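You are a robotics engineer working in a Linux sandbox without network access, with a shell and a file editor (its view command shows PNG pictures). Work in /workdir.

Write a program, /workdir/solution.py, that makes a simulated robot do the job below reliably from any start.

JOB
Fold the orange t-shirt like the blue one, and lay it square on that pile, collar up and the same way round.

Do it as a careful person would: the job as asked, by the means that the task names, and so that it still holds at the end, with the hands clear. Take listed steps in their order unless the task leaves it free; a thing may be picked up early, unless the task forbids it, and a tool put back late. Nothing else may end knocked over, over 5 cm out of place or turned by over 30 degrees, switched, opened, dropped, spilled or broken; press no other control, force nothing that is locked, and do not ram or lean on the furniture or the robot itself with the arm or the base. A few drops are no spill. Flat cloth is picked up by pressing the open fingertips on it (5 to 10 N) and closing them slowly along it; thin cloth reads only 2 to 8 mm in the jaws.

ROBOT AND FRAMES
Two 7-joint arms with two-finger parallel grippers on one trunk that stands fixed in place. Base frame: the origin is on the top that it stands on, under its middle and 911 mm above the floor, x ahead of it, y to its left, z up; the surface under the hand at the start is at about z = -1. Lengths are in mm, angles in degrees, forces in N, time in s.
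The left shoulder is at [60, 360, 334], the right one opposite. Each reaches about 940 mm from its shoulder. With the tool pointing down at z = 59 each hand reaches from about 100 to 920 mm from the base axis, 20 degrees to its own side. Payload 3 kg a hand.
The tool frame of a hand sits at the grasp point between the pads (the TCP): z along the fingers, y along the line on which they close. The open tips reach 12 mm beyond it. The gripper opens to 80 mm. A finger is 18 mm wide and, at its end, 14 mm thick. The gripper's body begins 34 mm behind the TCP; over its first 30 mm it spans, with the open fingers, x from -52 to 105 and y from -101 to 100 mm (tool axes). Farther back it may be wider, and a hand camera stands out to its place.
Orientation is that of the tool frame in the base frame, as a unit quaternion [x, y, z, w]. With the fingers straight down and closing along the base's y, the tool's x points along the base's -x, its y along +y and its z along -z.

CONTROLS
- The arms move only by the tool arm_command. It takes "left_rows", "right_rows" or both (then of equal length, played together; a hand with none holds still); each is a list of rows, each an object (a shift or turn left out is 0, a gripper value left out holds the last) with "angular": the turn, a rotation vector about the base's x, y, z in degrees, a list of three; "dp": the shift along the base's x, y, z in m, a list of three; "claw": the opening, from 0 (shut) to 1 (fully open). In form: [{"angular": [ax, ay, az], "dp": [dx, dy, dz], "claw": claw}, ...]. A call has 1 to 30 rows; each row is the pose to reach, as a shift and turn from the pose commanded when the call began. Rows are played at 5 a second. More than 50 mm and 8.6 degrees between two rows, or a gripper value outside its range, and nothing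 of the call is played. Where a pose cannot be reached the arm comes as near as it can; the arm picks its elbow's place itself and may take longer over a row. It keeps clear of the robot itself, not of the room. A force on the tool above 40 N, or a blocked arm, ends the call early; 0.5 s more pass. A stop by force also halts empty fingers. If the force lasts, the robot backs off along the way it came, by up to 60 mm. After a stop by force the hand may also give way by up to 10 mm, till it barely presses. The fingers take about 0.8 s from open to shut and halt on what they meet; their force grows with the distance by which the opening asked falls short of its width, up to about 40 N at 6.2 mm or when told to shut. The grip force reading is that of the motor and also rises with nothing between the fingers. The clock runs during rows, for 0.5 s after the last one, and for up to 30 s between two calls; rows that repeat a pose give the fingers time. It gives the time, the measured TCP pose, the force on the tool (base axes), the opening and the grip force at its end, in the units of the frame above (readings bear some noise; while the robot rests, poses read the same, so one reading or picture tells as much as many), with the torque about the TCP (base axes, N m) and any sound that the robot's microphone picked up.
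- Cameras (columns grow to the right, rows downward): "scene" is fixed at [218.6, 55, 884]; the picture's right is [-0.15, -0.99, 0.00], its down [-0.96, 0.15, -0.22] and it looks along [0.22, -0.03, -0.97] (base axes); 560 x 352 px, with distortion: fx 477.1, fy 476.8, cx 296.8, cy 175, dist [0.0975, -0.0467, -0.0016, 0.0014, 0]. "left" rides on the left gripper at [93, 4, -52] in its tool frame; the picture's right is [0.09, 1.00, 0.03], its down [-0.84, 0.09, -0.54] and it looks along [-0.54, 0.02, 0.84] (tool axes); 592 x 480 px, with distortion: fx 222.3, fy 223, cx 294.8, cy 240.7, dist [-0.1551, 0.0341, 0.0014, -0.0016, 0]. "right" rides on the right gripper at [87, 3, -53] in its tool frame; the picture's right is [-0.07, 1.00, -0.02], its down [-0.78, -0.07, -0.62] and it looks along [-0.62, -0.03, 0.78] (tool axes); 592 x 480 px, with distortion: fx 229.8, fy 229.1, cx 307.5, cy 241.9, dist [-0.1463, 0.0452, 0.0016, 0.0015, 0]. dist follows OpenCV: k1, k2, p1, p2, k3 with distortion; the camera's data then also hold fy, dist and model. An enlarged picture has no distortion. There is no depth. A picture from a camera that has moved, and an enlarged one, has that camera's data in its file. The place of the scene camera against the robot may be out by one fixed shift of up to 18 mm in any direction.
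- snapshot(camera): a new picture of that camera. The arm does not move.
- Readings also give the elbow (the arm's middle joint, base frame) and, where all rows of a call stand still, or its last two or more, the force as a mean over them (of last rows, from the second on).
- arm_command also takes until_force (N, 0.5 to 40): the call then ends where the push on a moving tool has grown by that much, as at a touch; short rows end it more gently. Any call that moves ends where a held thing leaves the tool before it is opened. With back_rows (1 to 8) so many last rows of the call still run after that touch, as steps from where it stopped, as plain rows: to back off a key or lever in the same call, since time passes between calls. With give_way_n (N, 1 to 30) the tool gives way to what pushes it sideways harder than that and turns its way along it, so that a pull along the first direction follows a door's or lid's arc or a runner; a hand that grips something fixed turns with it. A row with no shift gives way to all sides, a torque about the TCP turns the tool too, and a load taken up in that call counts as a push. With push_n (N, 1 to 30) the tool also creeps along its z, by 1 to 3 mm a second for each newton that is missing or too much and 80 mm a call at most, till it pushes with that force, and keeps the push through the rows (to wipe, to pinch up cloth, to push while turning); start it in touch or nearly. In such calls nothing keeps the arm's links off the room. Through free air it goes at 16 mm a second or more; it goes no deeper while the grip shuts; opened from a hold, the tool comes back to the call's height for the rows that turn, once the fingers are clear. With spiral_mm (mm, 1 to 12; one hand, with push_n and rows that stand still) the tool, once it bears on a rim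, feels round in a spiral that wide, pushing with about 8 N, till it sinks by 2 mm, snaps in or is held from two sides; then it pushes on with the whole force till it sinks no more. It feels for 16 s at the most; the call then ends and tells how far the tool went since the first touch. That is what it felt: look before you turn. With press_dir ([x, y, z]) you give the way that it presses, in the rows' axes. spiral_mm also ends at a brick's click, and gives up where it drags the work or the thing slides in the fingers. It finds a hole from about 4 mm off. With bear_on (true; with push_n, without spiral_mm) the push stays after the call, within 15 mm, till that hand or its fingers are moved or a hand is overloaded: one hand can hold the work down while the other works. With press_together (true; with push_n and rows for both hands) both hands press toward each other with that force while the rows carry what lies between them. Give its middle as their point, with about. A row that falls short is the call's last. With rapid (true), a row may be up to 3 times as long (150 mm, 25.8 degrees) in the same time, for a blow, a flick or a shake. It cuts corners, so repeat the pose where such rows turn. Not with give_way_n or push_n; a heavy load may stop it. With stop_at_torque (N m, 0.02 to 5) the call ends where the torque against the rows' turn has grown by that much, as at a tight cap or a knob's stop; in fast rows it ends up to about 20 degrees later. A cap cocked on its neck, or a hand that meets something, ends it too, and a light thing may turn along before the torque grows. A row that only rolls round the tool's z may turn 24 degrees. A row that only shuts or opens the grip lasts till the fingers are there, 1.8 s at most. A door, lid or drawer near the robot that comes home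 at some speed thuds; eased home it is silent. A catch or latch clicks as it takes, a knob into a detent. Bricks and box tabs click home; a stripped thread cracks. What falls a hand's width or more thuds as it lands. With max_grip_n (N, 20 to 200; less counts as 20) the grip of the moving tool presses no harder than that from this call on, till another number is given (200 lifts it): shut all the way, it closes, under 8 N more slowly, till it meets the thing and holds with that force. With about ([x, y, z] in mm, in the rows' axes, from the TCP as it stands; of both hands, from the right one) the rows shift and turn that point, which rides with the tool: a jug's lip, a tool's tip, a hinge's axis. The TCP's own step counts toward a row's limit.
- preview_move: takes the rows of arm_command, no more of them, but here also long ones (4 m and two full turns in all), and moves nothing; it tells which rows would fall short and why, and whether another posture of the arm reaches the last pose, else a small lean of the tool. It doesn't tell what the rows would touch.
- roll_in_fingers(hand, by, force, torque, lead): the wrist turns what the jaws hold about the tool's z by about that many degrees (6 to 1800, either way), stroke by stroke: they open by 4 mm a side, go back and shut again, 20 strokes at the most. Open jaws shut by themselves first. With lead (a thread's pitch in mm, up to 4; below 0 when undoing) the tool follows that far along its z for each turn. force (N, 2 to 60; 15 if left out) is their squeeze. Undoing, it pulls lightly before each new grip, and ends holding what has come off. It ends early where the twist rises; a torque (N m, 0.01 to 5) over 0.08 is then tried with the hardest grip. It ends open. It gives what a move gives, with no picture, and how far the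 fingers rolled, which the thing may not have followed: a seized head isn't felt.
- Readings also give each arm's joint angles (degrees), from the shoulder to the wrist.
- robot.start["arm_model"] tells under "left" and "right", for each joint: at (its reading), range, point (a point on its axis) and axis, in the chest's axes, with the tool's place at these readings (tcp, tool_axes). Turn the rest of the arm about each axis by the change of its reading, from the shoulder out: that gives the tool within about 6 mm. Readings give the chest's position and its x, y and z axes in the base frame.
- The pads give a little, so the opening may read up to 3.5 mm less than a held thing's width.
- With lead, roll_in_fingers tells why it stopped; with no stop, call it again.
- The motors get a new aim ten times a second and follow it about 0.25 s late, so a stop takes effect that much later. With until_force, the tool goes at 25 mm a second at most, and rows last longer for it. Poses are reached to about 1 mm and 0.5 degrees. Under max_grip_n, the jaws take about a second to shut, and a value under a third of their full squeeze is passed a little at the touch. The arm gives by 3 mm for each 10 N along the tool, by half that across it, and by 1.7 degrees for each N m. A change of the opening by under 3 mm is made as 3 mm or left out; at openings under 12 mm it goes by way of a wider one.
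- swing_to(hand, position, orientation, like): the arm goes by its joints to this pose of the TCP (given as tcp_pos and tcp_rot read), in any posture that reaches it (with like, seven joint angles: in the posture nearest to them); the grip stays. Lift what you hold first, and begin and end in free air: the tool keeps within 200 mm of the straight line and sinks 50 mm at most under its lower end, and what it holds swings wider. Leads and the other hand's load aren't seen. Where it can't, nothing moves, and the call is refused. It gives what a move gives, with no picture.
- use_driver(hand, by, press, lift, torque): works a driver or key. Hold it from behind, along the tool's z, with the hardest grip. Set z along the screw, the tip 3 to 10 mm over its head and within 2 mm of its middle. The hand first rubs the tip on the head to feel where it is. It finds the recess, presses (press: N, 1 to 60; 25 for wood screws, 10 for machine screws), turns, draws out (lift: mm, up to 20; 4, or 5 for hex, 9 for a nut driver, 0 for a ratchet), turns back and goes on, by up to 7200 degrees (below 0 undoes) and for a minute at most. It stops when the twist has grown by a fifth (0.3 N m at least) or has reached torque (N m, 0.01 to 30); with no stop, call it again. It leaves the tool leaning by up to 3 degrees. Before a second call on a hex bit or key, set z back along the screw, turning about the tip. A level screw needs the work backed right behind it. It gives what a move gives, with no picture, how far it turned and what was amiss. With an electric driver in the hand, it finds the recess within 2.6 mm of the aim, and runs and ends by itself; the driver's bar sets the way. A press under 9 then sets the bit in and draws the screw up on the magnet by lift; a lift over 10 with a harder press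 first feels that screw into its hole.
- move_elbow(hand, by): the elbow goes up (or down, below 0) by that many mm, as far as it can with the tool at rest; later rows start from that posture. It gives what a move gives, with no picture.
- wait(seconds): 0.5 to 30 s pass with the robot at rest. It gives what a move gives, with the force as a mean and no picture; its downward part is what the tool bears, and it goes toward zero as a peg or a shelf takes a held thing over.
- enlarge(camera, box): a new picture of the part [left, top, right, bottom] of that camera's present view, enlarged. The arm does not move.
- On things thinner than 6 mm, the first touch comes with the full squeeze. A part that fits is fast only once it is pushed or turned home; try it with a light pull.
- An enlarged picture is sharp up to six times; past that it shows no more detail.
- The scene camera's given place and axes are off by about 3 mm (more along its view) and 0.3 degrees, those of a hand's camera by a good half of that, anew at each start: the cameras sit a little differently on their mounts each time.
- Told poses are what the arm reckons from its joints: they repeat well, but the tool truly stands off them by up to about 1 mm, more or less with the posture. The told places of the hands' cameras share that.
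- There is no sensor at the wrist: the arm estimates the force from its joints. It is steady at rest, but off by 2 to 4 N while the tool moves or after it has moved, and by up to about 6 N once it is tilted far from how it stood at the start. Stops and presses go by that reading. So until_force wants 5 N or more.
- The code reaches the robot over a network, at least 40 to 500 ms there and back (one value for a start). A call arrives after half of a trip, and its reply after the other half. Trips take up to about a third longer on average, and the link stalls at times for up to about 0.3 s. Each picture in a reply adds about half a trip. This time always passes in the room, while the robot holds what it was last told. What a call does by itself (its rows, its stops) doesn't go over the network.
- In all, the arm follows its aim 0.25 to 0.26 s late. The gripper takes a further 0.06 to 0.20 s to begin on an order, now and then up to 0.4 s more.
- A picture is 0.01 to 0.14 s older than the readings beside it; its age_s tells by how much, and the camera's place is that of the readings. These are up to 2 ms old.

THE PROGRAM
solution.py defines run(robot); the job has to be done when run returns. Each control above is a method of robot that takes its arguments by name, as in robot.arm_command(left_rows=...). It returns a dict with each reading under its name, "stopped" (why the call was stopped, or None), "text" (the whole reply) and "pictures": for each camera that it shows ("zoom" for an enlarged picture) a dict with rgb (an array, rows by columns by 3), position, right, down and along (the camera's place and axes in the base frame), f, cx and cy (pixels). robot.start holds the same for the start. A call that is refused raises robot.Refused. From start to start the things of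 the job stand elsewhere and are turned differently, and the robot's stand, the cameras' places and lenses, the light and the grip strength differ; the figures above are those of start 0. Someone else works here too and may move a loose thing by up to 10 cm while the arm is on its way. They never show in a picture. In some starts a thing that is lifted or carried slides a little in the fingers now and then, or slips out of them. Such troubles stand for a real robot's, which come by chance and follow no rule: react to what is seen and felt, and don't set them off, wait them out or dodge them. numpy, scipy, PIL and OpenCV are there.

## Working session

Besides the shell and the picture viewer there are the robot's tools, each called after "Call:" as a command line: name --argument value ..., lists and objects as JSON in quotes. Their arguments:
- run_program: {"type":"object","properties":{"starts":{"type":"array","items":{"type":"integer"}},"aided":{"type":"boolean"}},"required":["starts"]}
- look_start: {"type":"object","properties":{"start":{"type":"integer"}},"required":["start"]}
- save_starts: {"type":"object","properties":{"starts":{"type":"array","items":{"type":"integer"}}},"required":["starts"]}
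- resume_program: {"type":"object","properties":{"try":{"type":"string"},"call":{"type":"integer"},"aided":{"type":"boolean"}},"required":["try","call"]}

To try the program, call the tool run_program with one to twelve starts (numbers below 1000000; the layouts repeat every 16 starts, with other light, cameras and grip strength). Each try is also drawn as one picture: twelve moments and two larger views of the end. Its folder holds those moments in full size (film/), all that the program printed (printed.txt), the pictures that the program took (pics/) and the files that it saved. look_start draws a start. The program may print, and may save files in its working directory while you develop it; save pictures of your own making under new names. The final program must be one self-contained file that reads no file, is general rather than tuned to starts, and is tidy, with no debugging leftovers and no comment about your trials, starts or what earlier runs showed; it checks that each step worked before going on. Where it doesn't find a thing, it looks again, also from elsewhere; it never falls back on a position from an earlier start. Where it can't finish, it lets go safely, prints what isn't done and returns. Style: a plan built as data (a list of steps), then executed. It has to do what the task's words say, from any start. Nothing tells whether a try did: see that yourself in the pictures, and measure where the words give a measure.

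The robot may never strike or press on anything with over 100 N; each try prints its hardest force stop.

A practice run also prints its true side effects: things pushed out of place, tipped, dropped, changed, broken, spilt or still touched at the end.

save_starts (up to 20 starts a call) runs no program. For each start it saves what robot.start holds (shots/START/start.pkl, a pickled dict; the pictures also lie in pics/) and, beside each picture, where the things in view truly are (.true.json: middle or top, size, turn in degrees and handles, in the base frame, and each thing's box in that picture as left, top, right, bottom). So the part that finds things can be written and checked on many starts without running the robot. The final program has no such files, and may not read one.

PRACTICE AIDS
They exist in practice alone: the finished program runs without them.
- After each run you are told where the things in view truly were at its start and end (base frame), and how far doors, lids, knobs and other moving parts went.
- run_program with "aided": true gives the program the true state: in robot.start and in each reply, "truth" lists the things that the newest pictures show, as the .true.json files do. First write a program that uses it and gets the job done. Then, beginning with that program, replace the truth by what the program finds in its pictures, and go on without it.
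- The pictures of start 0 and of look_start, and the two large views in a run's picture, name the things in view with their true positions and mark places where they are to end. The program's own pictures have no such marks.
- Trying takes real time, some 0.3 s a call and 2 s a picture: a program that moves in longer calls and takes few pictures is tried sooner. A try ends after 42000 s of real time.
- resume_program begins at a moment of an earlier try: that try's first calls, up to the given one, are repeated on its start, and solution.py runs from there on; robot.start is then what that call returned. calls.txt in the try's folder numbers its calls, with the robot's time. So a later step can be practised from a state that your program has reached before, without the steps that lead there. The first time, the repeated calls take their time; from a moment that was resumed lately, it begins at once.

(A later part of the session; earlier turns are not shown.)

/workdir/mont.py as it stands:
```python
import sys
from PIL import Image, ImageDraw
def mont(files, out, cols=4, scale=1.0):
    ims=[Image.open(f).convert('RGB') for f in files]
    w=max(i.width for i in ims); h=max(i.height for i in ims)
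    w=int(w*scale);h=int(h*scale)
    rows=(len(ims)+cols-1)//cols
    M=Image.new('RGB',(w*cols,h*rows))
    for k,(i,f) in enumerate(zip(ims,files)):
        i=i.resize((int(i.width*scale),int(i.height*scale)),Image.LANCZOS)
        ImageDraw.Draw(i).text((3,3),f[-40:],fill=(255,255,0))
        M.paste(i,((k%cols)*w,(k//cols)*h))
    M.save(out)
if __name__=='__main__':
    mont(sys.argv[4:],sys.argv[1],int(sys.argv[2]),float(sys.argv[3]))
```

```bash
cd /workdir && cat src/c_arms.py src/d_job.py
```

```text
# ---------------------------------------------------------------------- arms

@dataclass(frozen=True)
class Pose:
    position: np.ndarray
    rotation: Rotation

    def towards(self, other, share):
        swing = (other.rotation * self.rotation.inv()).as_rotvec()
        return Pose(self.position + share * (other.position - self.position),
                    Rotation.from_rotvec(share * swing) * self.rotation)

    def shifted(self, shift):
        return Pose(self.position + shift, self.rotation)


class Arms:
    """Both arms, moved along paths of poses in the base frame."""

    ROWS_PER_SECOND = 5
    ROWS_PER_CALL = 30
    TURN_SPEED = 40
    WRIST_RANGE = (250, 700)    # from the shoulder, with the elbow clear of its stops
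    VIEW_TILT = 15              # a camera looks this far ahead, to see past its fingers

    def __init__(self, robot):
        self.robot = robot
        self.state = robot.start
        self.aim = {hand: self.pose(hand) for hand in HANDS}
        self.mount = {hand: self.camera_mount(hand) for hand in HANDS}

    def pose(self, hand):
        return Pose(np.array(self.state[f"{hand}_tcp_pos"], float),
                    Rotation.from_quat(self.state[f"{hand}_tcp_rot"]))

    def opening(self, hand):
        return self.state[f"{hand}_grip_width"]

    def picture(self, camera):
        return self.robot.snapshot(camera=camera)["pictures"][camera]

    def camera_mount(self, hand):
        """Where the hand's camera sits on the tool, and its tilt against the fingers."""
        picture = self.robot.start["pictures"].get(hand) or self.picture(hand)
        tool = self.pose(hand)
        along = tool.rotation.inv().apply(picture["along"])
        return (tool.rotation.inv().apply(picture["position"] - tool.position),
                np.degrees(np.arctan2(-along[0], along[2])))

    def viewing(self, hand, eye, yaw=0):
        """The pose in which the hand's camera looks down from this point."""
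        offset, tilt = self.mount[hand]
        rotation = turn(UP, yaw) * turn([0, 1, 0], tilt - self.VIEW_TILT) * FINGERS_DOWN
        return Pose(np.asarray(eye, float) - rotation.apply(offset), rotation)

    def strain(self, hand, pose):
        """How far this pose would put the wrist outside its easy range."""
        model = self.robot.start["arm_model"][hand]
        shoulder = np.add(self.state["chest position"], model["point"][0])
        wrist = np.array(model["tool_axes"]) @ np.subtract(model["point"][4], model["tcp"])
        way = pose.rotation.inv().apply(shoulder - pose.position)
        distance = np.hypot(np.hypot(*way[:2]) - np.hypot(*wrist[:2]), way[2] - wrist[2])
        return max(self.WRIST_RANGE[0] - distance, distance - self.WRIST_RANGE[1], 0)

    def eased(self, hand, pose, axis, most=35):
        """The pose, leaned about the axis by no more than the arm needs to reach it."""
        leans = sorted(range(-most, most + 1), key=abs)
        return min((Pose(pose.position, turn(axis, lean) * pose.rotation) for lean in leans),
                   key=lambda leaned: self.strain(hand, leaned))

    def rows(self, paths, openings=None):
        rows = {}
        for hand, path in paths.items():
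            start = self.aim[hand]
            rows[f"{hand}_rows"] = [
                {"dp": ((pose.position - start.position) / 1000).tolist(),
                 "angular": (pose.rotation * start.rotation.inv()).as_rotvec(degrees=True).tolist(),
                 **({} if openings is None else {"claw": float(openings[i]) / FULL_OPENING})}
                for i, pose in enumerate(path)]
        return rows

    def command(self, paths, openings=None, **options):
        """Play one call.  Tells whether the touch that was asked for ended it."""
        self.state = self.robot.arm_command(**self.rows(paths, openings), **options)
        stopped = self.state["stopped"]
        short = "out of reach" in self.state["text"]
        for hand, path in paths.items():
            self.aim[hand] = self.pose(hand) if stopped or short or "push_n" in options else path[-1]
        if short:
            raise Trouble("a hand could not reach its place")
        if stopped and "until_force" not in options:
            raise Trouble(stopped)
        return bool(stopped)

    def sampled(self, ways, speed):
        """Rows through the hands' waypoints, in step, with a gentle start and end."""
        ways = {hand: [self.aim[hand], *way] for hand, way in ways.items()}
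        legs = np.max([[max(np.linalg.norm(b.position - a.position) / speed,
                            np.degrees((b.rotation * a.rotation.inv()).magnitude()) / self.TURN_SPEED,
                            1e-6) for a, b in zip(way, way[1:])] for way in ways.values()], axis=0)
        count = int(np.ceil(legs.sum() * self.ROWS_PER_SECOND)) + 2
        pace = np.minimum(np.arange(1, count + 1), np.arange(count, 0, -1)).clip(max=3)
        places = np.interp(pace.cumsum() / pace.sum() * legs.sum(),
                           np.r_[0, legs.cumsum()], np.arange(len(legs) + 1))
        index = np.minimum(places.astype(int), len(legs) - 1)
        return {hand: [way[i].towards(way[i + 1], place - i) for i, place in zip(index, places)]
                for hand, way in ways.items()}

    def glide(self, ways, speed=230, opening=None, **options):
        paths = self.sampled(ways, speed)
        count = len(next(iter(paths.values())))
        for first in range(0, count, self.ROWS_PER_CALL):
            part = {hand: path[first:first + self.ROWS_PER_CALL] for hand, path in paths.items()}
            if self.command(part, None if opening is None else [opening] * count, **options):
                return True
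        return False

    def shift(self, by, speed=120, hands=HANDS, **options):
        return self.glide({hand: [self.aim[hand].shifted(by)] for hand in hands}, speed, **options)

    def work_fingers(self, openings, hands=HANDS, **options):
        self.command({hand: [self.aim[hand]] * len(openings) for hand in hands}, openings, **options)

    def pinch(self, drop, press=8):
        """Lower both hands onto the cloth, and close the fingers while they press on it."""
        opening = min(self.opening("left"), FULL_OPENING)
        self.shift(-drop * UP, speed=25, until_force=6)
        self.work_fingers([opening] * 5 + list(np.linspace(opening, 0, 6)), push_n=press)


# ----------------------------------------------------------------------- job

V = dict(half=55, side=18, rz=35, ru=36, lean=0, pat=0, fold=0.485, w=-2)


def first_found(pictures, colour, recognise, z):
    for picture in pictures:
        for patch in patches(picture, colour):
            shape = recognise(patch, z)
            if shape:
                return patch, shape
    return None, None


class Job:
    def __init__(self, robot):
        self.arms = Arms(robot)
        self.table = 0.0
        self.shirt = self.pile = self.strip = None

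    def survey(self):
        arms = self.arms
        arms.glide({"left": [arms.viewing("left", [440, 170, 540])],
                    "right": [arms.viewing("right", [400, -220, 540])]}, opening=FULL_OPENING)
        left, right = (arms.picture(hand) for hand in HANDS)
        _, shirt = first_found([left, right], ORANGE, as_open_shirt, self.table)
        _, pile = first_found([right, left], BLUE, as_folded_shirt, self.table + 35)
        views = []
        for side in (1, -1):
            arms.glide({"left": [arms.viewing("left", shirt.frame.at(190, 90 * side + 40, 520), shirt.frame.yaw)],
                        "right": [arms.viewing("right", pile.frame.at(110, 85 * side, 360), pile.frame.yaw)]})
            views.append((first_found([arms.picture("left")], ORANGE, as_open_shirt, self.table)[0],
                          first_found([arms.picture("right")], BLUE, as_folded_shirt, self.table + 35)[0]))
        z, gap = height_between(views[0][0], views[1][0])
        self.table = z - 2
        self.shirt = as_open_shirt(views[1][0], z)
        z, gap = height_between(views[0][1], views[1][1])
        self.pile = as_folded_shirt(views[1][1], z)

    def lengthwise(self, points):
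        frame = Frame([*self.shirt.frame.origin[:2], self.table], self.shirt.frame.yaw)
        along = {"left": float(self.shirt.ends(-self.half)[1]) - 18, "right": 15}
        return {hand: [self.arms.eased(hand, Pose(frame.at(along[hand] + SIDE[hand] * pull, v, z),
                            turn(frame.u, lean) * turn(UP, frame.yaw) * FINGERS_DOWN), frame.u)
                       for v, z, lean, pull in points] for hand in HANDS}

    def pinch_side(self):
        self.half = half = self.pile.width() / 2 + V['w']
        self.arms.glide(self.lengthwise([(-half, 170, 0, 0)]), opening=40)
        now = relocated(self.shirt, [self.arms.picture(hand) for hand in HANDS], ORANGE)
        self.moved = now and displacement(self.shirt, now)
        self.arms.glide(self.lengthwise([(-half, 32, 0, 0)]))
        self.arms.pinch(35)
        self.seen_table = self.table
        self.table = np.mean([self.arms.pose(hand).position[2] for hand in HANDS]) - TIP - 3

    def fold_sides(self):
        half = self.half
        body = self.shirt.width(0.05, 0.5) / 2 + half - 6
        sleeve = self.shirt.span / 2 + half - 6
        centre = 20
        fold = centre + half
        self.arms.glide(self.lengthwise([(-half, 40, 0, 2), (-half, 200, 0, 4), (fold - 280, sleeve + 30, 0, 4)]), 170)
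        self.arms.glide(self.lengthwise([(fold - 250, sleeve, 0, 4), (fold - 110, body + 10, 0, 4),
                                         (fold + 5, body - 40, 0, 4), (fold - 5, 2 * half + 5, 0, 4)]), 110)
        self.arms.glide(self.lengthwise([(fold - 40, 2 * half - 12, 0, 4), (centre - half + 90, 95, -6, 4),
                                         (centre - half + 17, 28, -12, 4)]), 90)
        self.arms.work_fingers([30])
        self.arms.shift(100 * UP)

    def measure_strip(self):
        arms, frame = self.arms, self.shirt.frame
        arms.glide({"left": [arms.aim["left"].shifted(120 * frame.v + 150 * UP),
                             arms.viewing("left", frame.at(200, 20, 440), frame.yaw)],
                    "right": [arms.aim["right"].shifted(-80 * frame.v + 50 * frame.u + 150 * UP),
                              arms.viewing("right", self.pile.frame.at(110, -30, 360), self.pile.frame.yaw)]},
                   opening=FULL_OPENING)
        _, self.strip = first_found([arms.picture("left")], ORANGE, as_folded_shirt, self.table + 8)
        _, self.pile = first_found([arms.picture("right")], BLUE, as_folded_shirt, self.pile.frame.origin[2])

    def crosswise(self, frame, points):
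        return {hand: [self.arms.eased(hand, Pose(
            frame.at(u, SIDE[hand] * (V['half'] + pull), z),
            turn(frame.v, lean) * turn(frame.u, -SIDE[hand] * V['side'])
            * turn(UP, frame.yaw - 90 * SIDE[hand]) * FINGERS_DOWN), frame.v)
            for u, z, lean, pull in points] for hand in HANDS}

    def pinch_middle(self):
        frame = Frame([*self.strip.frame.origin[:2], self.table], self.strip.frame.yaw)
        self.crease = V['fold'] * self.strip.length
        self.mid = frame = frame.moved(u=self.crease)
        self.arms.glide(self.crosswise(frame, [(0, 220, 0, 60)]))
        now = relocated(self.strip, [self.arms.picture(hand) for hand in HANDS], ORANGE)
        self.moved = now and displacement(self.strip, now)
        self.arms.glide(self.crosswise(frame, [(0, 70, 0, 0), (0, 30, 0, 0)]))
        self.arms.pinch(20)

    def carry(self):
        self.hang = self.strip.length - self.crease - 22
        self.arms.glide(self.crosswise(self.mid, [(0, 60, 0, 1), (0, self.hang + 90, 0, 2)]), 125)
        self.arms.glide(self.crosswise(self.pile.frame.moved(z=5), [(self.pile.length + 45, self.hang + 50, 0, 2)]), 150)
        now = relocated(self.pile, [self.arms.picture(hand) for hand in HANDS], BLUE)
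        self.moved = now and displacement(self.pile, now)

    def lay(self):
        top, length = self.pile.frame.moved(z=5), self.pile.length
        self.arms.glide(self.crosswise(top, [(length + 45, self.hang - 18, 0, 2), (length - 10, self.hang - 33, 0, 2),
                                             (V['ru'] + 90, V['rz'] + 70, V['lean'], 2), (V['ru'] + 45, V['rz'] + 32, V['lean'], 2),
                                             (V['ru'], V['rz'], V['lean'], 2)]), 75)

    def let_go(self):
        self.arms.work_fingers([28])
        self.arms.shift(60 * UP + 10 * self.pile.frame.u)

    def pat(self):
        top = self.pile.frame.moved(z=5)
        self.arms.glide(self.crosswise(top, [(25, 60, 0, 0)]), opening=0)
        self.arms.glide(self.crosswise(top, [(25, 15, 0, 0)]), 25, until_force=6)
        self.arms.glide(self.crosswise(top, [(35, 95, 0, 0)]), 100)

    def inspect(self):
        arms, frame = self.arms, self.pile.frame
        arms.glide({"left": [arms.aim["left"].shifted(150 * frame.v + 80 * frame.u + 100 * UP),
                             Pose(frame.at(150, 350, 250), arms.aim["left"].rotation)],
                    "right": [arms.aim["right"].shifted(80 * frame.u + 100 * UP),
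                              arms.viewing("right", frame.at(110, 0, 380), frame.yaw)]}, opening=FULL_OPENING)
        _, self.packet = first_found([arms.picture("right")], ORANGE, as_folded_shirt, frame.origin[2] + 18)


PLAN = [Job.survey, Job.pinch_side, Job.fold_sides, Job.measure_strip, Job.pinch_middle, Job.carry, Job.lay, Job.let_go, Job.pat, Job.inspect]


def run(robot):
    job = Job(robot)
    for step in PLAN:
        step(job)
```

```bash
cd /workdir && cat src/dev.py vars.py mk.sh fake.py; head -c 1500 ids.py; ls runs
```

```text
# ---- development wrapper
import pickle, time, traceback
class Spy:
    def __init__(s,r): s.r=r; s.start=r.start; s.Refused=r.Refused; s.truth={}; s.f=open('log.txt','w'); s.n=0; s.take(r.start)
    def take(s,rep):
        for t in rep.get('truth') or []: s.truth[t['name']]=t
    def log(s,*a): print(*a,file=s.f,flush=True)
    def __getattr__(s,name):
        def call(**kw):
            rep=getattr(s.r,name)(**kw); s.take(rep); s.n+=1
            if 'left_tcp_pos' in rep and name not in('snapshot','enlarge'):
                ex=[l[:200] for l in rep['text'].split('\n') if not l.startswith(('left_','right_','chest','t:','left joints','right joints'))]
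                s.log(f" #{s.n} t={rep['t']}",*[f"{h[0].upper()} {np.round(rep[h+'_tcp_pos']).astype(int)} fz={rep[h+'_contact_force'][2]} w={rep[h+'_grip_width']} g={rep[h+'_finger_force']} q={np.round(rep[h+'_joint angles']).astype(int).tolist()}" for h in HANDS],*ex)
            return rep
        return call
def project(pic,P):
    P=np.atleast_2d(np.array(P,float))-np.array(pic['position'])
    z=P@np.array(pic['along']); x=P@np.array(pic['right'])/z; y=P@np.array(pic['down'])/z
    k1,k2,p1,p2,k3=pic.get('dist',[0]*5); r2=x*x+y*y; g=1+k1*r2+k2*r2**2
    return np.stack([pic['f']*x*g+pic['cx'],pic['f']*y*g+pic['cy']],-1)
def ri(x): return np.round(x).astype(int).tolist()
def report(spy,job,name):
    T=spy.truth.get('orange t-shirt'); B=spy.truth.get('folded blue t-shirt'); L=lambda *a: spy.log('@'+name,*a)
    if name=='survey': L('table',round(job.table,1),'pile z',job.pile.frame.origin.round(1),'true top',B and B['top_z'],'W',job.pile.width(),'L',round(job.pile.length))
    if name=='pinch_side': L('moved',job.moved,'table err',round(job.seen_table-job.table,1),'w',[job.arms.opening(h) for h in HANDS])
    if name in('pinch_middle','carry'): L('moved',job.moved,'w',[job.arms.opening(h) for h in HANDS])
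    if name=='measure_strip' and job.strip:
        s=job.strip; r,l=s.sides(s.length*np.array([.04,.25,.5,.75,.88])); L('r',ri(r),'l',ri(l),'L',round(s.length),'at',ri(job.shirt.frame.local(s.frame.origin)),*(['own',ri(s.frame.local(T['own_corners'])),'neck',ri(s.frame.local(T['neck'])),'h',round(T['top_z']-job.table)] if T else []))
    if name in('let_go','inspect'):
        if name=='let_go': spy.snapshot(camera='left')
        T=spy.truth.get('orange t-shirt'); f=job.pile.frame
        if T: L('corn',ri(f.local(T['corners'])),'own',ri(f.local(T['own_corners'])),'neck',ri(f.local(T['neck'])),'h',round(T['top_z']-job.table-48))
    if name=='inspect':
        f=job.pile.frame; a=job.arms
        if job.packet:
            p=f.local(job.packet.outline); q=f.local(job.pile.outline); L('edges',ri(p.min(0)-q.min(0)),ri(p.max(0)-q.max(0)),'yaw',round(wrap(job.packet.frame.yaw-f.yaw),1),'fill',round(boxed(job.packet.outline).grid.mean(),2))
        pickle.dump(dict(o=f.origin,yaw=f.yaw,so=job.strip.frame.origin,syaw=job.strip.frame.yaw),open('pile.pkl','wb'))
        r=turn(UP,f.yaw-90)*turn([0,1,0],-20)*FINGERS_DOWN
        a.glide({'left':[Pose(f.at(110,290,85)-r.apply(a.mount['left'][0]),r)]})
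        box=[f.at(u,v,z) for u in (-25,240) for v in (-115,115) for z in (-25,45)]
        for h in HANDS:
            q=project(a.picture(h),box); lo=np.maximum(q.min(0),0); hi=np.minimum(q.max(0),[591,479])
            spy.enlarge(camera=h,box=[int(lo[0]),int(lo[1]),int(hi[0]),int(hi[1])])
def run(robot):
    spy=Spy(robot); t0=time.time()
    sid=IDS.get(tuple(map(float,robot.start['pictures']['scene']['position'])))
    var=VARS.get(sid) if isinstance(VARS,dict) else VARS[int(robot.start['left_tcp_pos'][0]*10)%len(VARS)]
    V.update(var or {}); spy.log('@variant',var)
    job=Job(spy)
    try:
        for step in PLAN:
            step(job); report(spy,job,step.__name__)
    except Exception as e:
        spy.log('@FAIL',step.__name__,repr(e)); spy.log(traceback.format_exc()); print('FAIL',step.__name__,repr(e))
        for c in ('left','right','scene'): spy.snapshot(camera=c)
    spy.log('@real',round(time.time()-t0))
VARS={0:{},15:{},12:dict(rz=50,ru=48),3:dict(lean=-20,rz=30,ru=25),8:{},13:dict(rz=50,ru=48),14:{},2:dict(rz=28,ru=28)}
cat src/a_geom.py src/b_vision.py src/c_arms.py src/d_job.py ids.py vars.py src/dev.py > solution.py; python3 -c "import solution"
# kinematic stand-in: replays survey pictures by re-projection, to catch coding errors
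import pickle,glob,numpy as np,sys
from rect import load
from scipy.spatial.transform import Rotation as R
import solution as S
class Fake:
    class Refused(Exception): pass
    def __init__(s,n):
        s.start=pickle.load(open(f'shots/{n}/start.pkl','rb')); s.st=dict(s.start); s.k=0
        P=[load(f) for f in sorted(glob.glob(f'runs/008_start{n}/pics/*.png'))]
        s.q=[P[i] for i in (3,4,3,4,4,6,3,4,5,6,5,6,4,4,13,13,13,13,13)]
    def snapshot(s,camera): return {'pictures':{camera:s.q.pop(0)}}
    def enlarge(s,**k): return {}
    def preview_move(s,**k): return {'text':'ok'}
    def arm_command(s,**kw):
        for h in S.HANDS:
            rows=kw.get(h+'_rows')
            if not rows: continue
            assert len(rows)<=30
            d=np.array([[0,0,0]]+[r['dp'] for r in rows])*1000; a=R.from_rotvec([[0,0,0]]+[r['angular'] for r in rows],degrees=True)
            assert np.linalg.norm(np.diff(d,axis=0),axis=1).max()<=50 and np.degrees((a[1:]*a[:-1].inv()).magnitude()).max()<=8.6
            s.st[h+'_tcp_pos']=np.array(s.st[h+'_tcp_pos'])+d[-1]; s.st[h+'_tcp_pos'][2]=max(s.st[h+'_tcp_pos'][2],5); s.st[h+'_tcp_rot']=(a[-1]*R.from_quat(s.st[h+'_tcp_rot'])).as_quat()
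            if 'claw' in rows[-1]: assert 0<=rows[-1]['claw']<=1; s.st[h+'_grip_width']=max(rows[-1]['claw']*80,3.3 if len(s.q)>9 else 8)
        return dict(s.st)
S.run(Fake(36)); print(*[l for l in open('log.txt') if not l.startswith(' #')])
IDS={(218.6, 55.0, 884.0): 0, (645.3, 203.6, 910.1): 16, (200.1, 1.3, 923.3): 32, (343.2, 36.3, 887.6): 48, (300.7, 49.7, 876.4): 1, (578.9, 170.4, 924.3): 17, (671.6, 339.9, 883.6): 2, (263.9, 363.5, 911.8): 18, (595.8, 349.5, 876.4): 3, (47.3, 225.8, 843.1): 4, (250.9, 46.5, 862.3): 20, (248.6, 243.8, 886.5): 36, (370.0, 174.0, 924.4): 52, (129.3, 198.6, 909.2): 68, (100.9, 264.2, 836.6): 84, (166.2, 274.0, 888.3): 100, (289.9, 297.9, 864.2): 5, (369.8, 186.0, 921.9): 6, (295.0, 282.5, 876.6): 7, (479.7, 116.3, 887.0): 23, (133.1, 152.3, 838.4): 8, (312.2, 357.6, 930.7): 24, (280.8, 67.1, 900.9): 9, (289.1, 31.1, 862.0): 10, (205.5, 222.7, 929.6): 11, (299.4, 321.6, 931.9): 12, (193.9, 368.8, 961.3): 13, (398.3, 191.3, 919.3): 29, (563.1, 78.4, 964.8): 14, (245.1, 281.5, 901.0): 30, (255.0, 332.7, 881.9): 15, (610.1, 74.5, 895.8): 31}
002_start4
003_start4
004_start12
004_start4
005_start4
006_start4
008_start100
008_start20
008_start36
008_start52
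008_start68
008_start84
009_start0
009_start1
009_start10
009_start11
009_start12
009_start2
009_start3
009_start5
009_start6
009_start7
009_start8
009_start9
010_start13
010_start14
010_start15
010_start16
010_start17
010_start18
010_start23
010_start31
```

Call:
run_program --starts '[0,15,12,3,8,13,14,2]' --aided true

```text
start 0: the program ran to its end; ended at 96 s after 42 calls; force stops 0; side effects: child tee is still touched; picture: runs/011_start0/film.png
truly, at the start (base frame, mm): orange t-shirt middle [419.0, 2.0, 1.0], its own corners (two of the hem, then the upper outer ends) [[226.0, 212.0, 1.0], [158.0, -114.0, 1.0], [479.0, -269.0, 2.0], [582.0, 225.0, 2.0]], the middle of its top edge [617.0, -40.0, 1.0], 100% lying open; cider vinegar bottle middle [799.0, -216.0, 106.0], turned 175.0 degrees; folded blue t-shirt middle [309.0, -364.0, 37.0]; splint basket middle [729.0, 423.0, 42.0], turned -102.0 degrees; folded yellow t-shirt middle [301.0, -367.0, 17.0]; linen board middle [306.0, -367.0, 3.0], turned -118.0 degrees; spreader disc middle [877.0, 32.0, 9.0], turned 10.0 degrees; coffee strainer middle [854.0, 162.0, 21.0], turned 10.0 degrees
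truly, at the end (base frame, mm): orange t-shirt middle [301.0, -362.0, 57.0], its own corners (two of the hem, then the upper outer ends) [[387.0, -398.0, 51.0], [346.0, -443.0, 53.0], [370.0, -351.0, 62.0], [341.0, -404.0, 50.0]], the middle of its top edge [397.0, -432.0, 48.0], 29% lying open; folded blue t-shirt middle [308.0, -364.0, 36.0]; folded yellow t-shirt middle [301.0, -367.0, 17.0]; linen board middle [306.0, -367.0, 3.0], turned -118.0 degrees
FAIL pat Trouble('a hand could not reach its place')

start 15: the program ran to its end; ended at 91 s after 47 calls; force stops 0; side effects: none; picture: runs/011_start15/film.png
truly, at the start (base frame, mm): orange t-shirt middle [435.0, 119.0, -5.0], its own corners (two of the hem, then the upper outer ends) [[262.0, 345.0, -5.0], [165.0, 27.0, -5.0], [472.0, -156.0, -4.0], [618.0, 327.0, -4.0]], the middle of its top edge [629.0, 60.0, -5.0], 100% lying open; splint basket middle [688.0, 488.0, 36.0], turned -96.0 degrees; corn relish jar middle [840.0, -92.0, 54.0], turned 176.0 degrees; nutmeg shaker middle [876.0, 355.0, 39.0], turned 156.0 degrees; spreader disc middle [860.0, 102.0, 3.0], turned -8.0 degrees; folded blue t-shirt middle [316.0, -299.0, 31.0]
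truly, at the end (base frame, mm): orange t-shirt middle [303.0, -310.0, 46.0], its own corners (two of the hem, then the upper outer ends) [[398.0, -283.0, 45.0], [383.0, -347.0, 45.0], [362.0, -269.0, 55.0], [342.0, -370.0, 37.0]], the middle of its top edge [424.0, -311.0, 43.0], 28% lying open; folded blue t-shirt middle [314.0, -299.0, 27.0]; folded yellow t-shirt middle [310.0, -305.0, 9.0]; linen board middle [315.0, -303.0, -3.0], turned -87.0 degrees
truly, parts that move: peninsula drawer slides from 0 (shut) to 382 (open) mm: 27.6 at the start, 27.6 to 27.6 on the way, 27.6 at the end

start 12: the program ran to its end; ended at 86 s after 47 calls; force stops 0; side effects: none; picture: runs/011_start12/film.png
truly, at the start (base frame, mm): orange t-shirt middle [463.0, 142.0, 0.0], its own corners (two of the hem, then the upper outer ends) [[220.0, 291.0, 0.0], [244.0, -41.0, 0.0], [596.0, -101.0, 0.0], [558.0, 401.0, 3.0]], the middle of its top edge [665.0, 157.0, 0.0], 100% lying open; splint basket middle [596.0, 519.0, 40.0], turned -88.0 degrees; oregano shaker middle [880.0, -69.0, 44.0], turned 171.0 degrees; folded blue t-shirt middle [294.0, -202.0, 35.0]
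truly, at the end (base frame, mm): orange t-shirt middle [294.0, -207.0, 53.0], its own corners (two of the hem, then the upper outer ends) [[384.0, -168.0, 56.0], [371.0, -244.0, 51.0], [359.0, -167.0, 66.0], [342.0, -270.0, 43.0]], the middle of its top edge [412.0, -174.0, 41.0], 29% lying open; folded blue t-shirt middle [294.0, -202.0, 32.0]; folded yellow t-shirt middle [290.0, -209.0, 14.0]; linen board middle [294.0, -206.0, 2.0], turned -80.0 degrees
truly, parts that move: peninsula drawer slides from 0 (shut) to 382 (open) mm: -0 at the start, -0 to -0 on the way, -0 at the end

start 3: the program ran to its end; ended at 90 s after 47 calls; force stops 0; side effects: none; picture: runs/011_start3/film.png
truly, at the start (base frame, mm): orange t-shirt middle [490.0, 261.0, -6.0], its own corners (two of the hem, then the upper outer ends) [[224.0, 365.0, -6.0], [306.0, 42.0, -6.0], [662.0, 44.0, -5.0], [539.0, 533.0, -5.0]], the middle of its top edge [686.0, 310.0, -6.0], 100% lying open; folded blue t-shirt middle [452.0, -212.0, 30.0]; splint basket middle [484.0, 674.0, 35.0], turned -54.0 degrees; folded yellow t-shirt middle [448.0, -220.0, 10.0]; linen board middle [452.0, -216.0, -4.0], turned -77.0 degrees; spreader disc middle [706.0, 489.0, 2.0], turned -30.0 degrees
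truly, at the end (base frame, mm): orange t-shirt middle [445.0, -219.0, 47.0], its own corners (two of the hem, then the upper outer ends) [[532.0, -167.0, 46.0], [542.0, -243.0, 48.0], [496.0, -172.0, 54.0], [509.0, -243.0, 49.0]], the middle of its top edge [557.0, -200.0, 41.0], 30% lying open; folded blue t-shirt middle [451.0, -213.0, 27.0]; folded yellow t-shirt middle [448.0, -220.0, 9.0]; linen board middle [452.0, -216.0, -4.0], turned -77.0 degrees
truly, parts that move: peninsula drawer slides from 0 (shut) to 382 (open) mm: -0 at the start, -0 to -0 on the way, -0 at the end

start 8: the program ran to its end; ended at 38 s after 20 calls; force stops 0; side effects: child tee is still touched; picture: runs/011_start8/film.png
truly, at the start (base frame, mm): orange t-shirt middle [446.0, 263.0, -7.0], its own corners (two of the hem, then the upper outer ends) [[172.0, 345.0, -7.0], [281.0, 30.0, -7.0], [636.0, 62.0, -6.0], [472.0, 539.0, -6.0]], the middle of its top edge [637.0, 329.0, -7.0], 100% lying open; splint basket middle [451.0, 669.0, 34.0], turned -91.0 degrees; folded blue t-shirt middle [423.0, -164.0, 29.0]; cider vinegar bottle middle [900.0, 139.0, 98.0], turned -178.0 degrees; folded yellow t-shirt middle [419.0, -171.0, 9.0]; linen board middle [423.0, -168.0, -5.0], turned -80.0 degrees
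truly, at the end (base frame, mm): orange t-shirt middle [417.0, 342.0, 85.0], its own corners (two of the hem, then the upper outer ends) [[216.0, 217.0, -7.0], [196.0, 273.0, 122.0], [528.0, 375.0, 36.0], [567.0, 241.0, -5.0]], the middle of its top edge [599.0, 431.0, 109.0], 32% lying open; spreader disc middle [808.0, 358.0, 1.0], turned 23.0 degrees; coil spring middle [837.0, 447.0, 3.0], turned 23.0 degrees; splint basket middle [451.0, 669.0, 34.0], turned -91.0 degrees; red tray middle [842.0, 445.0, -3.0], turned 23.0 degrees; pump stem middle [874.0, 523.0, 47.0], turned 23.0 degrees; percolator lid middle [919.0, 414.0, 15.0], turned 23.0 degrees; cider vinegar bottle middle [900.0, 139.0, 98.0], turned -178.0 degrees
truly, parts that move: peninsula drawer slides from 0 (shut) to 382 (open) mm: -0 at the start, -0 to -0 on the way, -0 at the end
FAIL fold_sides Trouble('stopped in row 18 (left hand): the arm was blocked (arm near the other arm); the commanded pose is now the measured one')

start 13: the program ran to its end; ended at 37 s after 20 calls; force stops 0; side effects: child tee is still touched; picture: runs/011_start13/film.png
truly, at the start (base frame, mm): orange t-shirt middle [487.0, 278.0, 0.0], its own corners (two of the hem, then the upper outer ends) [[253.0, 441.0, -1.0], [258.0, 108.0, 0.0], [605.0, 28.0, 0.0], [598.0, 532.0, 0.0]], the middle of its top edge [690.0, 281.0, -1.0], 100% lying open; splint basket middle [458.0, 649.0, 40.0], turned -81.0 degrees; nutmeg shaker middle [930.0, 135.0, 44.0], turned -108.0 degrees
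truly, at the end (base frame, mm): orange t-shirt middle [486.0, 339.0, 104.0], its own corners (two of the hem, then the upper outer ends) [[256.0, 310.0, -1.0], [256.0, 332.0, 136.0], [603.0, 330.0, 54.0], [596.0, 220.0, 3.0]], the middle of its top edge [687.0, 352.0, 127.0], 24% lying open; spreader disc middle [778.0, 400.0, 8.0], turned -15.0 degrees; coil spring middle [856.0, 451.0, 10.0], turned -15.0 degrees; coffee strainer middle [812.0, 527.0, 20.0], turned -15.0 degrees; red tray middle [859.0, 446.0, 4.0], turned -15.0 degrees; percolator lid middle [900.0, 375.0, 21.0], turned -15.0 degrees; pump stem middle [933.0, 489.0, 54.0], turned -15.0 degrees; nutmeg shaker middle [930.0, 135.0, 44.0], turned -108.0 degrees; splint basket middle [458.0, 649.0, 40.0], turned -81.0 degrees
truly, parts that move: peninsula drawer slides from 0 (shut) to 382 (open) mm: -0 at the start, -0 to -0 on the way, -0 at the end
FAIL fold_sides Trouble('a hand could not reach its place')

start 14: the program ran to its end; ended at 79 s after 37 calls; force stops 0; side effects: child tee is still touched; picture: runs/011_start14/film.png
truly, at the start (base frame, mm): orange t-shirt middle [533.0, 75.0, 2.0], its own corners (two of the hem, then the upper outer ends) [[389.0, 322.0, 1.0], [253.0, 18.0, 2.0], [535.0, -202.0, 2.0], [740.0, 259.0, 2.0]], the middle of its top edge [718.0, -7.0, 1.0], 100% lying open; splint basket middle [745.0, 512.0, 42.0], turned -79.0 degrees; laundry starch box middle [961.0, -43.0, 70.0], turned 166.0 degrees; folded blue t-shirt middle [304.0, -207.0, 37.0]; coffee strainer middle [867.0, 253.0, 22.0], turned 31.0 degrees; linen board middle [301.0, -210.0, 4.0], turned -114.0 degrees
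truly, at the end (base frame, mm): orange t-shirt middle [285.0, -211.0, 55.0], its own corners (two of the hem, then the upper outer ends) [[384.0, -229.0, 55.0], [344.0, -293.0, 51.0], [343.0, -172.0, 62.0], [268.0, -293.0, 45.0]], the middle of its top edge [389.0, -263.0, 52.0], 24% lying open; folded blue t-shirt middle [296.0, -205.0, 34.0]; folded yellow t-shirt middle [293.0, -210.0, 16.0]; linen board middle [301.0, -210.0, 4.0], turned -114.0 degrees
truly, parts that move: peninsula drawer slides from 0 (shut) to 382 (open) mm: -0 at the start, -0 to -0 on the way, -0 at the end
FAIL lay Trouble('a hand could not reach its place')

start 2: the program ran to its end; ended at 44 s after 26 calls; force stops 0; side effects: none; picture: runs/011_start2/film.png
truly, at the start (base frame, mm): orange t-shirt middle [533.0, 180.0, 0.0], its own corners (two of the hem, then the upper outer ends) [[271.0, 294.0, -1.0], [342.0, -30.0, 5.0], [698.0, -42.0, 0.0], [591.0, 451.0, 0.0]], the middle of its top edge [731.0, 223.0, -1.0], 100% lying open; splint basket middle [598.0, 645.0, 40.0], turned -71.0 degrees; folded blue t-shirt middle [312.0, -174.0, 35.0]
truly, at the end (base frame, mm): orange t-shirt middle [525.0, 191.0, 5.0], its own corners (two of the hem, then the upper outer ends) [[297.0, 159.0, -1.0], [309.0, 120.0, -1.0], [619.0, 275.0, 3.0], [646.0, 138.0, -1.0]], the middle of its top edge [719.0, 240.0, -1.0], 51% lying open; folded blue t-shirt middle [312.0, -174.0, 35.0]; folded yellow t-shirt middle [310.0, -182.0, 15.0]; linen board middle [313.0, -178.0, 1.0], turned -64.0 degrees
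truly, parts that move: peninsula drawer slides from 0 (shut) to 382 (open) mm: -0 at the start, -0 to -0 on the way, -0 at the end
FAIL pinch_middle AttributeError("'NoneType' object has no attribute 'frame'")
```

```bash
cd /workdir; for s in 0 15 12 3 8 13 14 2; do echo "== $s"; grep '^@' runs/011_start$s/log.txt; done; ls runs/011_start15/pics runs/011_start15/film
```

```text
== 0
@variant {}
@survey table 2.5 pile z [ 214.8 -313.6   44.7] true top 47.0 W 176.0 L 213
@pinch_side moved 9.063265167844492 table err 3.6 w [3.4, 3.4]
@measure_strip r [-85, -90, -89, -90, -85] l [89, 90, 90, 87, 87] L 447 at [-2, 13] own [[8, 5], [10, -28], [350, 66], [342, -74]] neck [436, 4] h 22
@pinch_middle moved 8.45296356738871 w [7.9, 7.7]
@carry moved 2.0000000000000497 w [7.7, 7.4]
@let_go corn [[218, 76], [12, 92], [-11, -69], [192, -115]] own [[192, 1], [175, -58], [156, 36], [154, -26]] neck [216, -25] h 31
@FAIL pat Trouble('a hand could not reach its place')
@real 1290
== 15
@variant {}
@survey table -4.7 pile z [ 207.3 -307.6   37.8] true top 41.0 W 177.0 L 213
@pinch_side moved 2.8284271247462813 table err 2.7 w [3.4, 5.6]
@measure_strip r [-83, -85, -87, -89, -82] l [84, 85, 88, 87, 89] L 448 at [-2, 17] own [[8, 2], [12, -16], [354, 61], [351, -76]] neck [438, 4] h 22
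@pinch_middle moved 2.000000000000103 w [7.8, 8.4]
@carry moved 11.44451156514668 w [7.8, 8.4]
@let_go corn [[190, -119], [221, 68], [8, 88], [0, -78]] own [[193, 8], [173, -53], [158, 27], [129, -74]] neck [216, -20] h 39
@inspect corn [[189, -120], [220, 66], [4, 89], [-3, -79]] own [[193, 8], [172, -54], [158, 25], [129, -74]] neck [216, -22] h 30
@inspect edges [-10, -29] [18, -2] yaw -8.0 fill 0.88
@real 1240
== 12
@variant {'rz': 50, 'ru': 48}
@survey table -0.9 pile z [ 187.3 -223.    42.6] true top 46.0 W 179.0 L 213
@pinch_side moved 2.0000000000001084 table err 1.6 w [3.4, 3.7]
@measure_strip r [-84, -85, -87, -87, -79] l [84, 86, 87, 85, 84] L 447 at [-2, 13] own [[8, 5], [16, -20], [355, 63], [337, -89]] neck [440, 18] h 22
@pinch_middle moved 4.472135954999626 w [8.5, 8.2]
@carry moved 6.518160710055993 w [8.2, 7.8]
@let_go corn [[205, -107], [239, 74], [15, 89], [3, -79]] own [[203, 14], [176, -56], [179, 22], [141, -76]] neck [231, 4] h 36
@inspect corn [[204, -110], [239, 71], [12, 89], [2, -81]] own [[203, 14], [175, -58], [179, 20], [141, -77]] neck [230, 2] h 30
@inspect edges [-3, -19] [30, 0] yaw -6.3 fill 0.88
@real 1138
== 3
@variant {'lean': -20, 'rz': 30, 'ru': 25}
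@survey table -5.6 pile z [ 345.7 -237.8   33. ] true top 40.0 W 178.0 L 215
@pinch_side moved 2.0000000000000355 table err 2.5 w [3.4, 4.0]
@measure_strip r [-86, -87, -87, -87, -86] l [85, 85, 87, 86, 87] L 443 at [-3, 18] own [[5, 14], [8, -27], [345, 66], [342, -74]] neck [433, 5] h 21
@pinch_middle moved 1.1368683772161603e-13 w [8.4, 8.2]
@carry moved 5.71533122494073 w [8.0, 8.0]
@let_go corn [[214, 82], [8, 88], [-3, -78], [187, -124]] own [[200, 19], [188, -57], [164, 24], [157, -48]] neck [215, -19] h 30
@inspect corn [[213, 82], [8, 88], [-1, -86], [187, -124]] own [[199, 19], [188, -57], [163, 24], [157, -48]] neck [214, -19] h 28
@inspect edges [-5, -32] [12, 2] yaw -5.8 fill 0.85
@real 1180
== 8
@variant {}
@survey table -4.7 pile z [ 315.3 -187.4   34.8] true top 39.0 W 178.0 L 213
@pinch_side moved 4.00000000000012 table err 4.6 w [3.7, 3.7]
@FAIL fold_sides Trouble('stopped in row 18 (left hand): the arm was blocked (arm near the other arm); the commanded pose is now the measured one')
@real 310
== 13
@variant {'rz': 50, 'ru': 48}
@survey table -3.1 pile z [ 214.7 -152.3   41. ] true top 46.0 W 176.0 L 212
@pinch_side moved 2.828427124746248 table err -0.6 w [3.3, 4.1]
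@FAIL fold_sides Trouble('a hand could not reach its place')
@real 320
== 14
@variant {}
@survey table 1.5 pile z [ 203.2 -163.5   38.7] true top 48.0 W 178.0 L 215
@pinch_side moved 2.8284271247462063 table err 2.2 w [3.6, 3.6]
@measure_strip r [-82, -87, -86, -85, -81] l [86, 87, 86, 83, 83] L 441 at [-4, 15] own [[0, 15], [5, -22], [342, 65], [335, -83]] neck [432, 8] h 23
@pinch_middle moved 2.000000000000042 w [7.7, 8.9]
@carry moved 2.0000000000000364 w [7.0, 8.9]
@FAIL lay Trouble('a hand could not reach its place')
@real 1047
== 2
@variant {'rz': 28, 'ru': 28}
@survey table -1.8 pile z [ 217.1 -220.5   39.5] true top 46.0 W 177.0 L 212
@pinch_side moved 4.000000000000161 table err 1.1 w [3.3, 3.7]
@FAIL pinch_middle AttributeError("'NoneType' object has no attribute 'frame'")
@real 495
runs/011_start15/film:
00_0s.png
01_5s.png
02_11s.png
03_24s.png
04_32s.png
05_39s.png
06_60s.png
07_68s.png
08_74s.png
09_81s.png
10_87s.png
11_91s.png

runs/011_start15/pics:
000_left.json
000_left.png
000_right.json
000_right.png
000_scene.json
000_scene.png
002_left.json
002_left.png
003_right.json
003_right.png
005_left.json
005_left.png
006_right.json
006_right.png
009_left.json
009_left.png
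010_right.json
010_right.png
013_left.json
013_left.png
014_right.json
014_right.png
027_left.json
027_left.png
028_right.json
028_right.png
031_left.json
031_left.png
032_right.json
032_right.png
040_left.json
040_left.png
041_right.json
041_right.png
046_left.json
046_left.png
053_right.json
053_right.png
055_left.json
055_left.png
056_zoom.json
056_zoom.png
057_right.json
057_right.png
058_zoom.json
058_zoom.png
```

```bash
cd /workdir && for s in 0 8 13 14; do echo "== $s"; grep '^ #' runs/011_start$s/log.txt | tail -3; done
```

```text
== 0
 #36 t=91.1 L [ 281 -281  143] fz=-1.3 w=27.6 g=0.2 q=[76, 32, -6, 106, 31, 33, -70] R [ 231 -384  142] fz=-0.4 w=28.3 g=0.1 q=[-71, -33, 54, 172, 42, 77, -117]
 #38 t=93.0 L [ 261 -274  107] fz=1.2 w=0.0 g=31.0 q=[65, 34, 7, 110, 22, 26, -64] R [ 213 -374  108] fz=0.7 w=0.0 g=27.8 q=[-85, -42, 77, 174, 58, 81, -128]
 #39 t=95.1 L [ 261 -274   77] fz=1.0 w=0.0 g=31.4 q=[65, 38, 8, 109, 22, 23, -65] R [ 213 -374   83] fz=1.4 w=0.0 g=28.1 q=[-93, -36, 86, 173, 60, 74, -129] right hand out of reach, approached as far as the arm can: row 7 (row 7: the arm would meet the robot's body; short by 5.0 mm and 0.0 degrees)
== 8
 #15 t=26.0 L [638 238   6] fz=8.4 w=3.7 g=28.8 q=[-3, 41, 14, 114, -20, 27, 45] R [265 109   6] fz=8.6 w=3.7 g=29.3 q=[54, 33, 10, 132, -17, 17, 60]
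 #16 t=29.7 L [668 157 356] fz=-0.4 w=3.7 g=29.5 q=[-3, 17, 24, 95, -7, 70, 42] R [288  24 356] fz=0.7 w=3.7 g=29.6 q=[44, -19, 15, 135, 5, 64, 36]
 #17 t=35.9 L [575 420 191] fz=-0.9 w=3.7 g=29.1 q=[26, 8, -32, 133, 7, 40, 8] R [197 287 191] fz=0.0 w=3.7 g=29.1 q=[54, 32, 27, 99, -17, 54, 70] stops so far: 1 stopped in row 18 (left hand): the arm was blocked (arm near the other arm); the commanded pose is now the measured one
== 13
 #15 t=26.0 L [670 195  12] fz=7.2 w=3.3 g=22.8 q=[-4, 46, 19, 105, -25, 33, 32] R [270 190  13] fz=8.5 w=4.1 g=19.8 q=[55, 40, 13, 116, -19, 27, 81]
 #16 t=29.7 L [672 107 363] fz=-0.5 w=3.3 g=22.2 q=[-4, 22, 32, 87, -12, 74, 30] R [266 100 364] fz=-1.6 w=4.1 g=19.5 q=[44, -9, 21, 124, 4, 65, 62]
 #17 t=35.4 L [669 355 216] fz=0.1 w=3.3 g=21.9 q=[-8, 18, 8, 112, -3, 50, 3] R [263 347 214] fz=-1.9 w=4.1 g=19.5 q=[44, 51, 46, 74, -36, 71, 90] left hand out of reach, approached as far as the arm can: row 16 (row 16: the arm would meet the other arm; short by 12.0 mm and 0.0 degrees) right hand out of reach, approached as far as the arm can: row 16 (row 16: the arm would meet the other arm; short by 12.0 mm and 0.0 degrees) stops so far: 1 stopped in row 16 (left hand): the arm was blocked (arm near the other arm); the commanded pose is now the measured one
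== 14
 #30 t=65.1 L [538 149 292] fz=-1.6 w=7.2 g=17.0 q=[-63, 68, 100, 122, -51, 76, -56] R [491  45 290] fz=-1.9 w=8.9 g=20.1 q=[41, 3, 1, 126, 12, 34, -32]
 #31 t=69.0 L [ 464 -208  296] fz=-0.8 w=7.0 g=17.6 q=[-6, 62, 83, 92, -52, 68, -31] R [ 422 -314  295] fz=-1.1 w=8.9 g=19.7 q=[22, -37, -21, 160, 4, 46, -67]
 #34 t=77.2 L [ 256 -126   76] fz=-0.3 w=7.2 g=17.1 q=[-10, 61, 66, 132, -82, 36, 2] R [ 217 -232   74] fz=2.7 w=8.6 g=19.5 q=[-57, -56, 94, 174, 90, 94, -112] right hand out of reach, approached as far as the arm can: row 25 (row 25: joint 4 at its end (1 is at the shoulder); short by 3.0 mm and 0.0 degrees)
```

```bash
cd /workdir && python3 mont.py m1.png 3 0.8 runs/011_start{15,12,3}/pics/*_zoom.png; python3 -c "
from PIL import Image; print(Image.open('m1.png').size)"
```

```text
(1419, 772)
```

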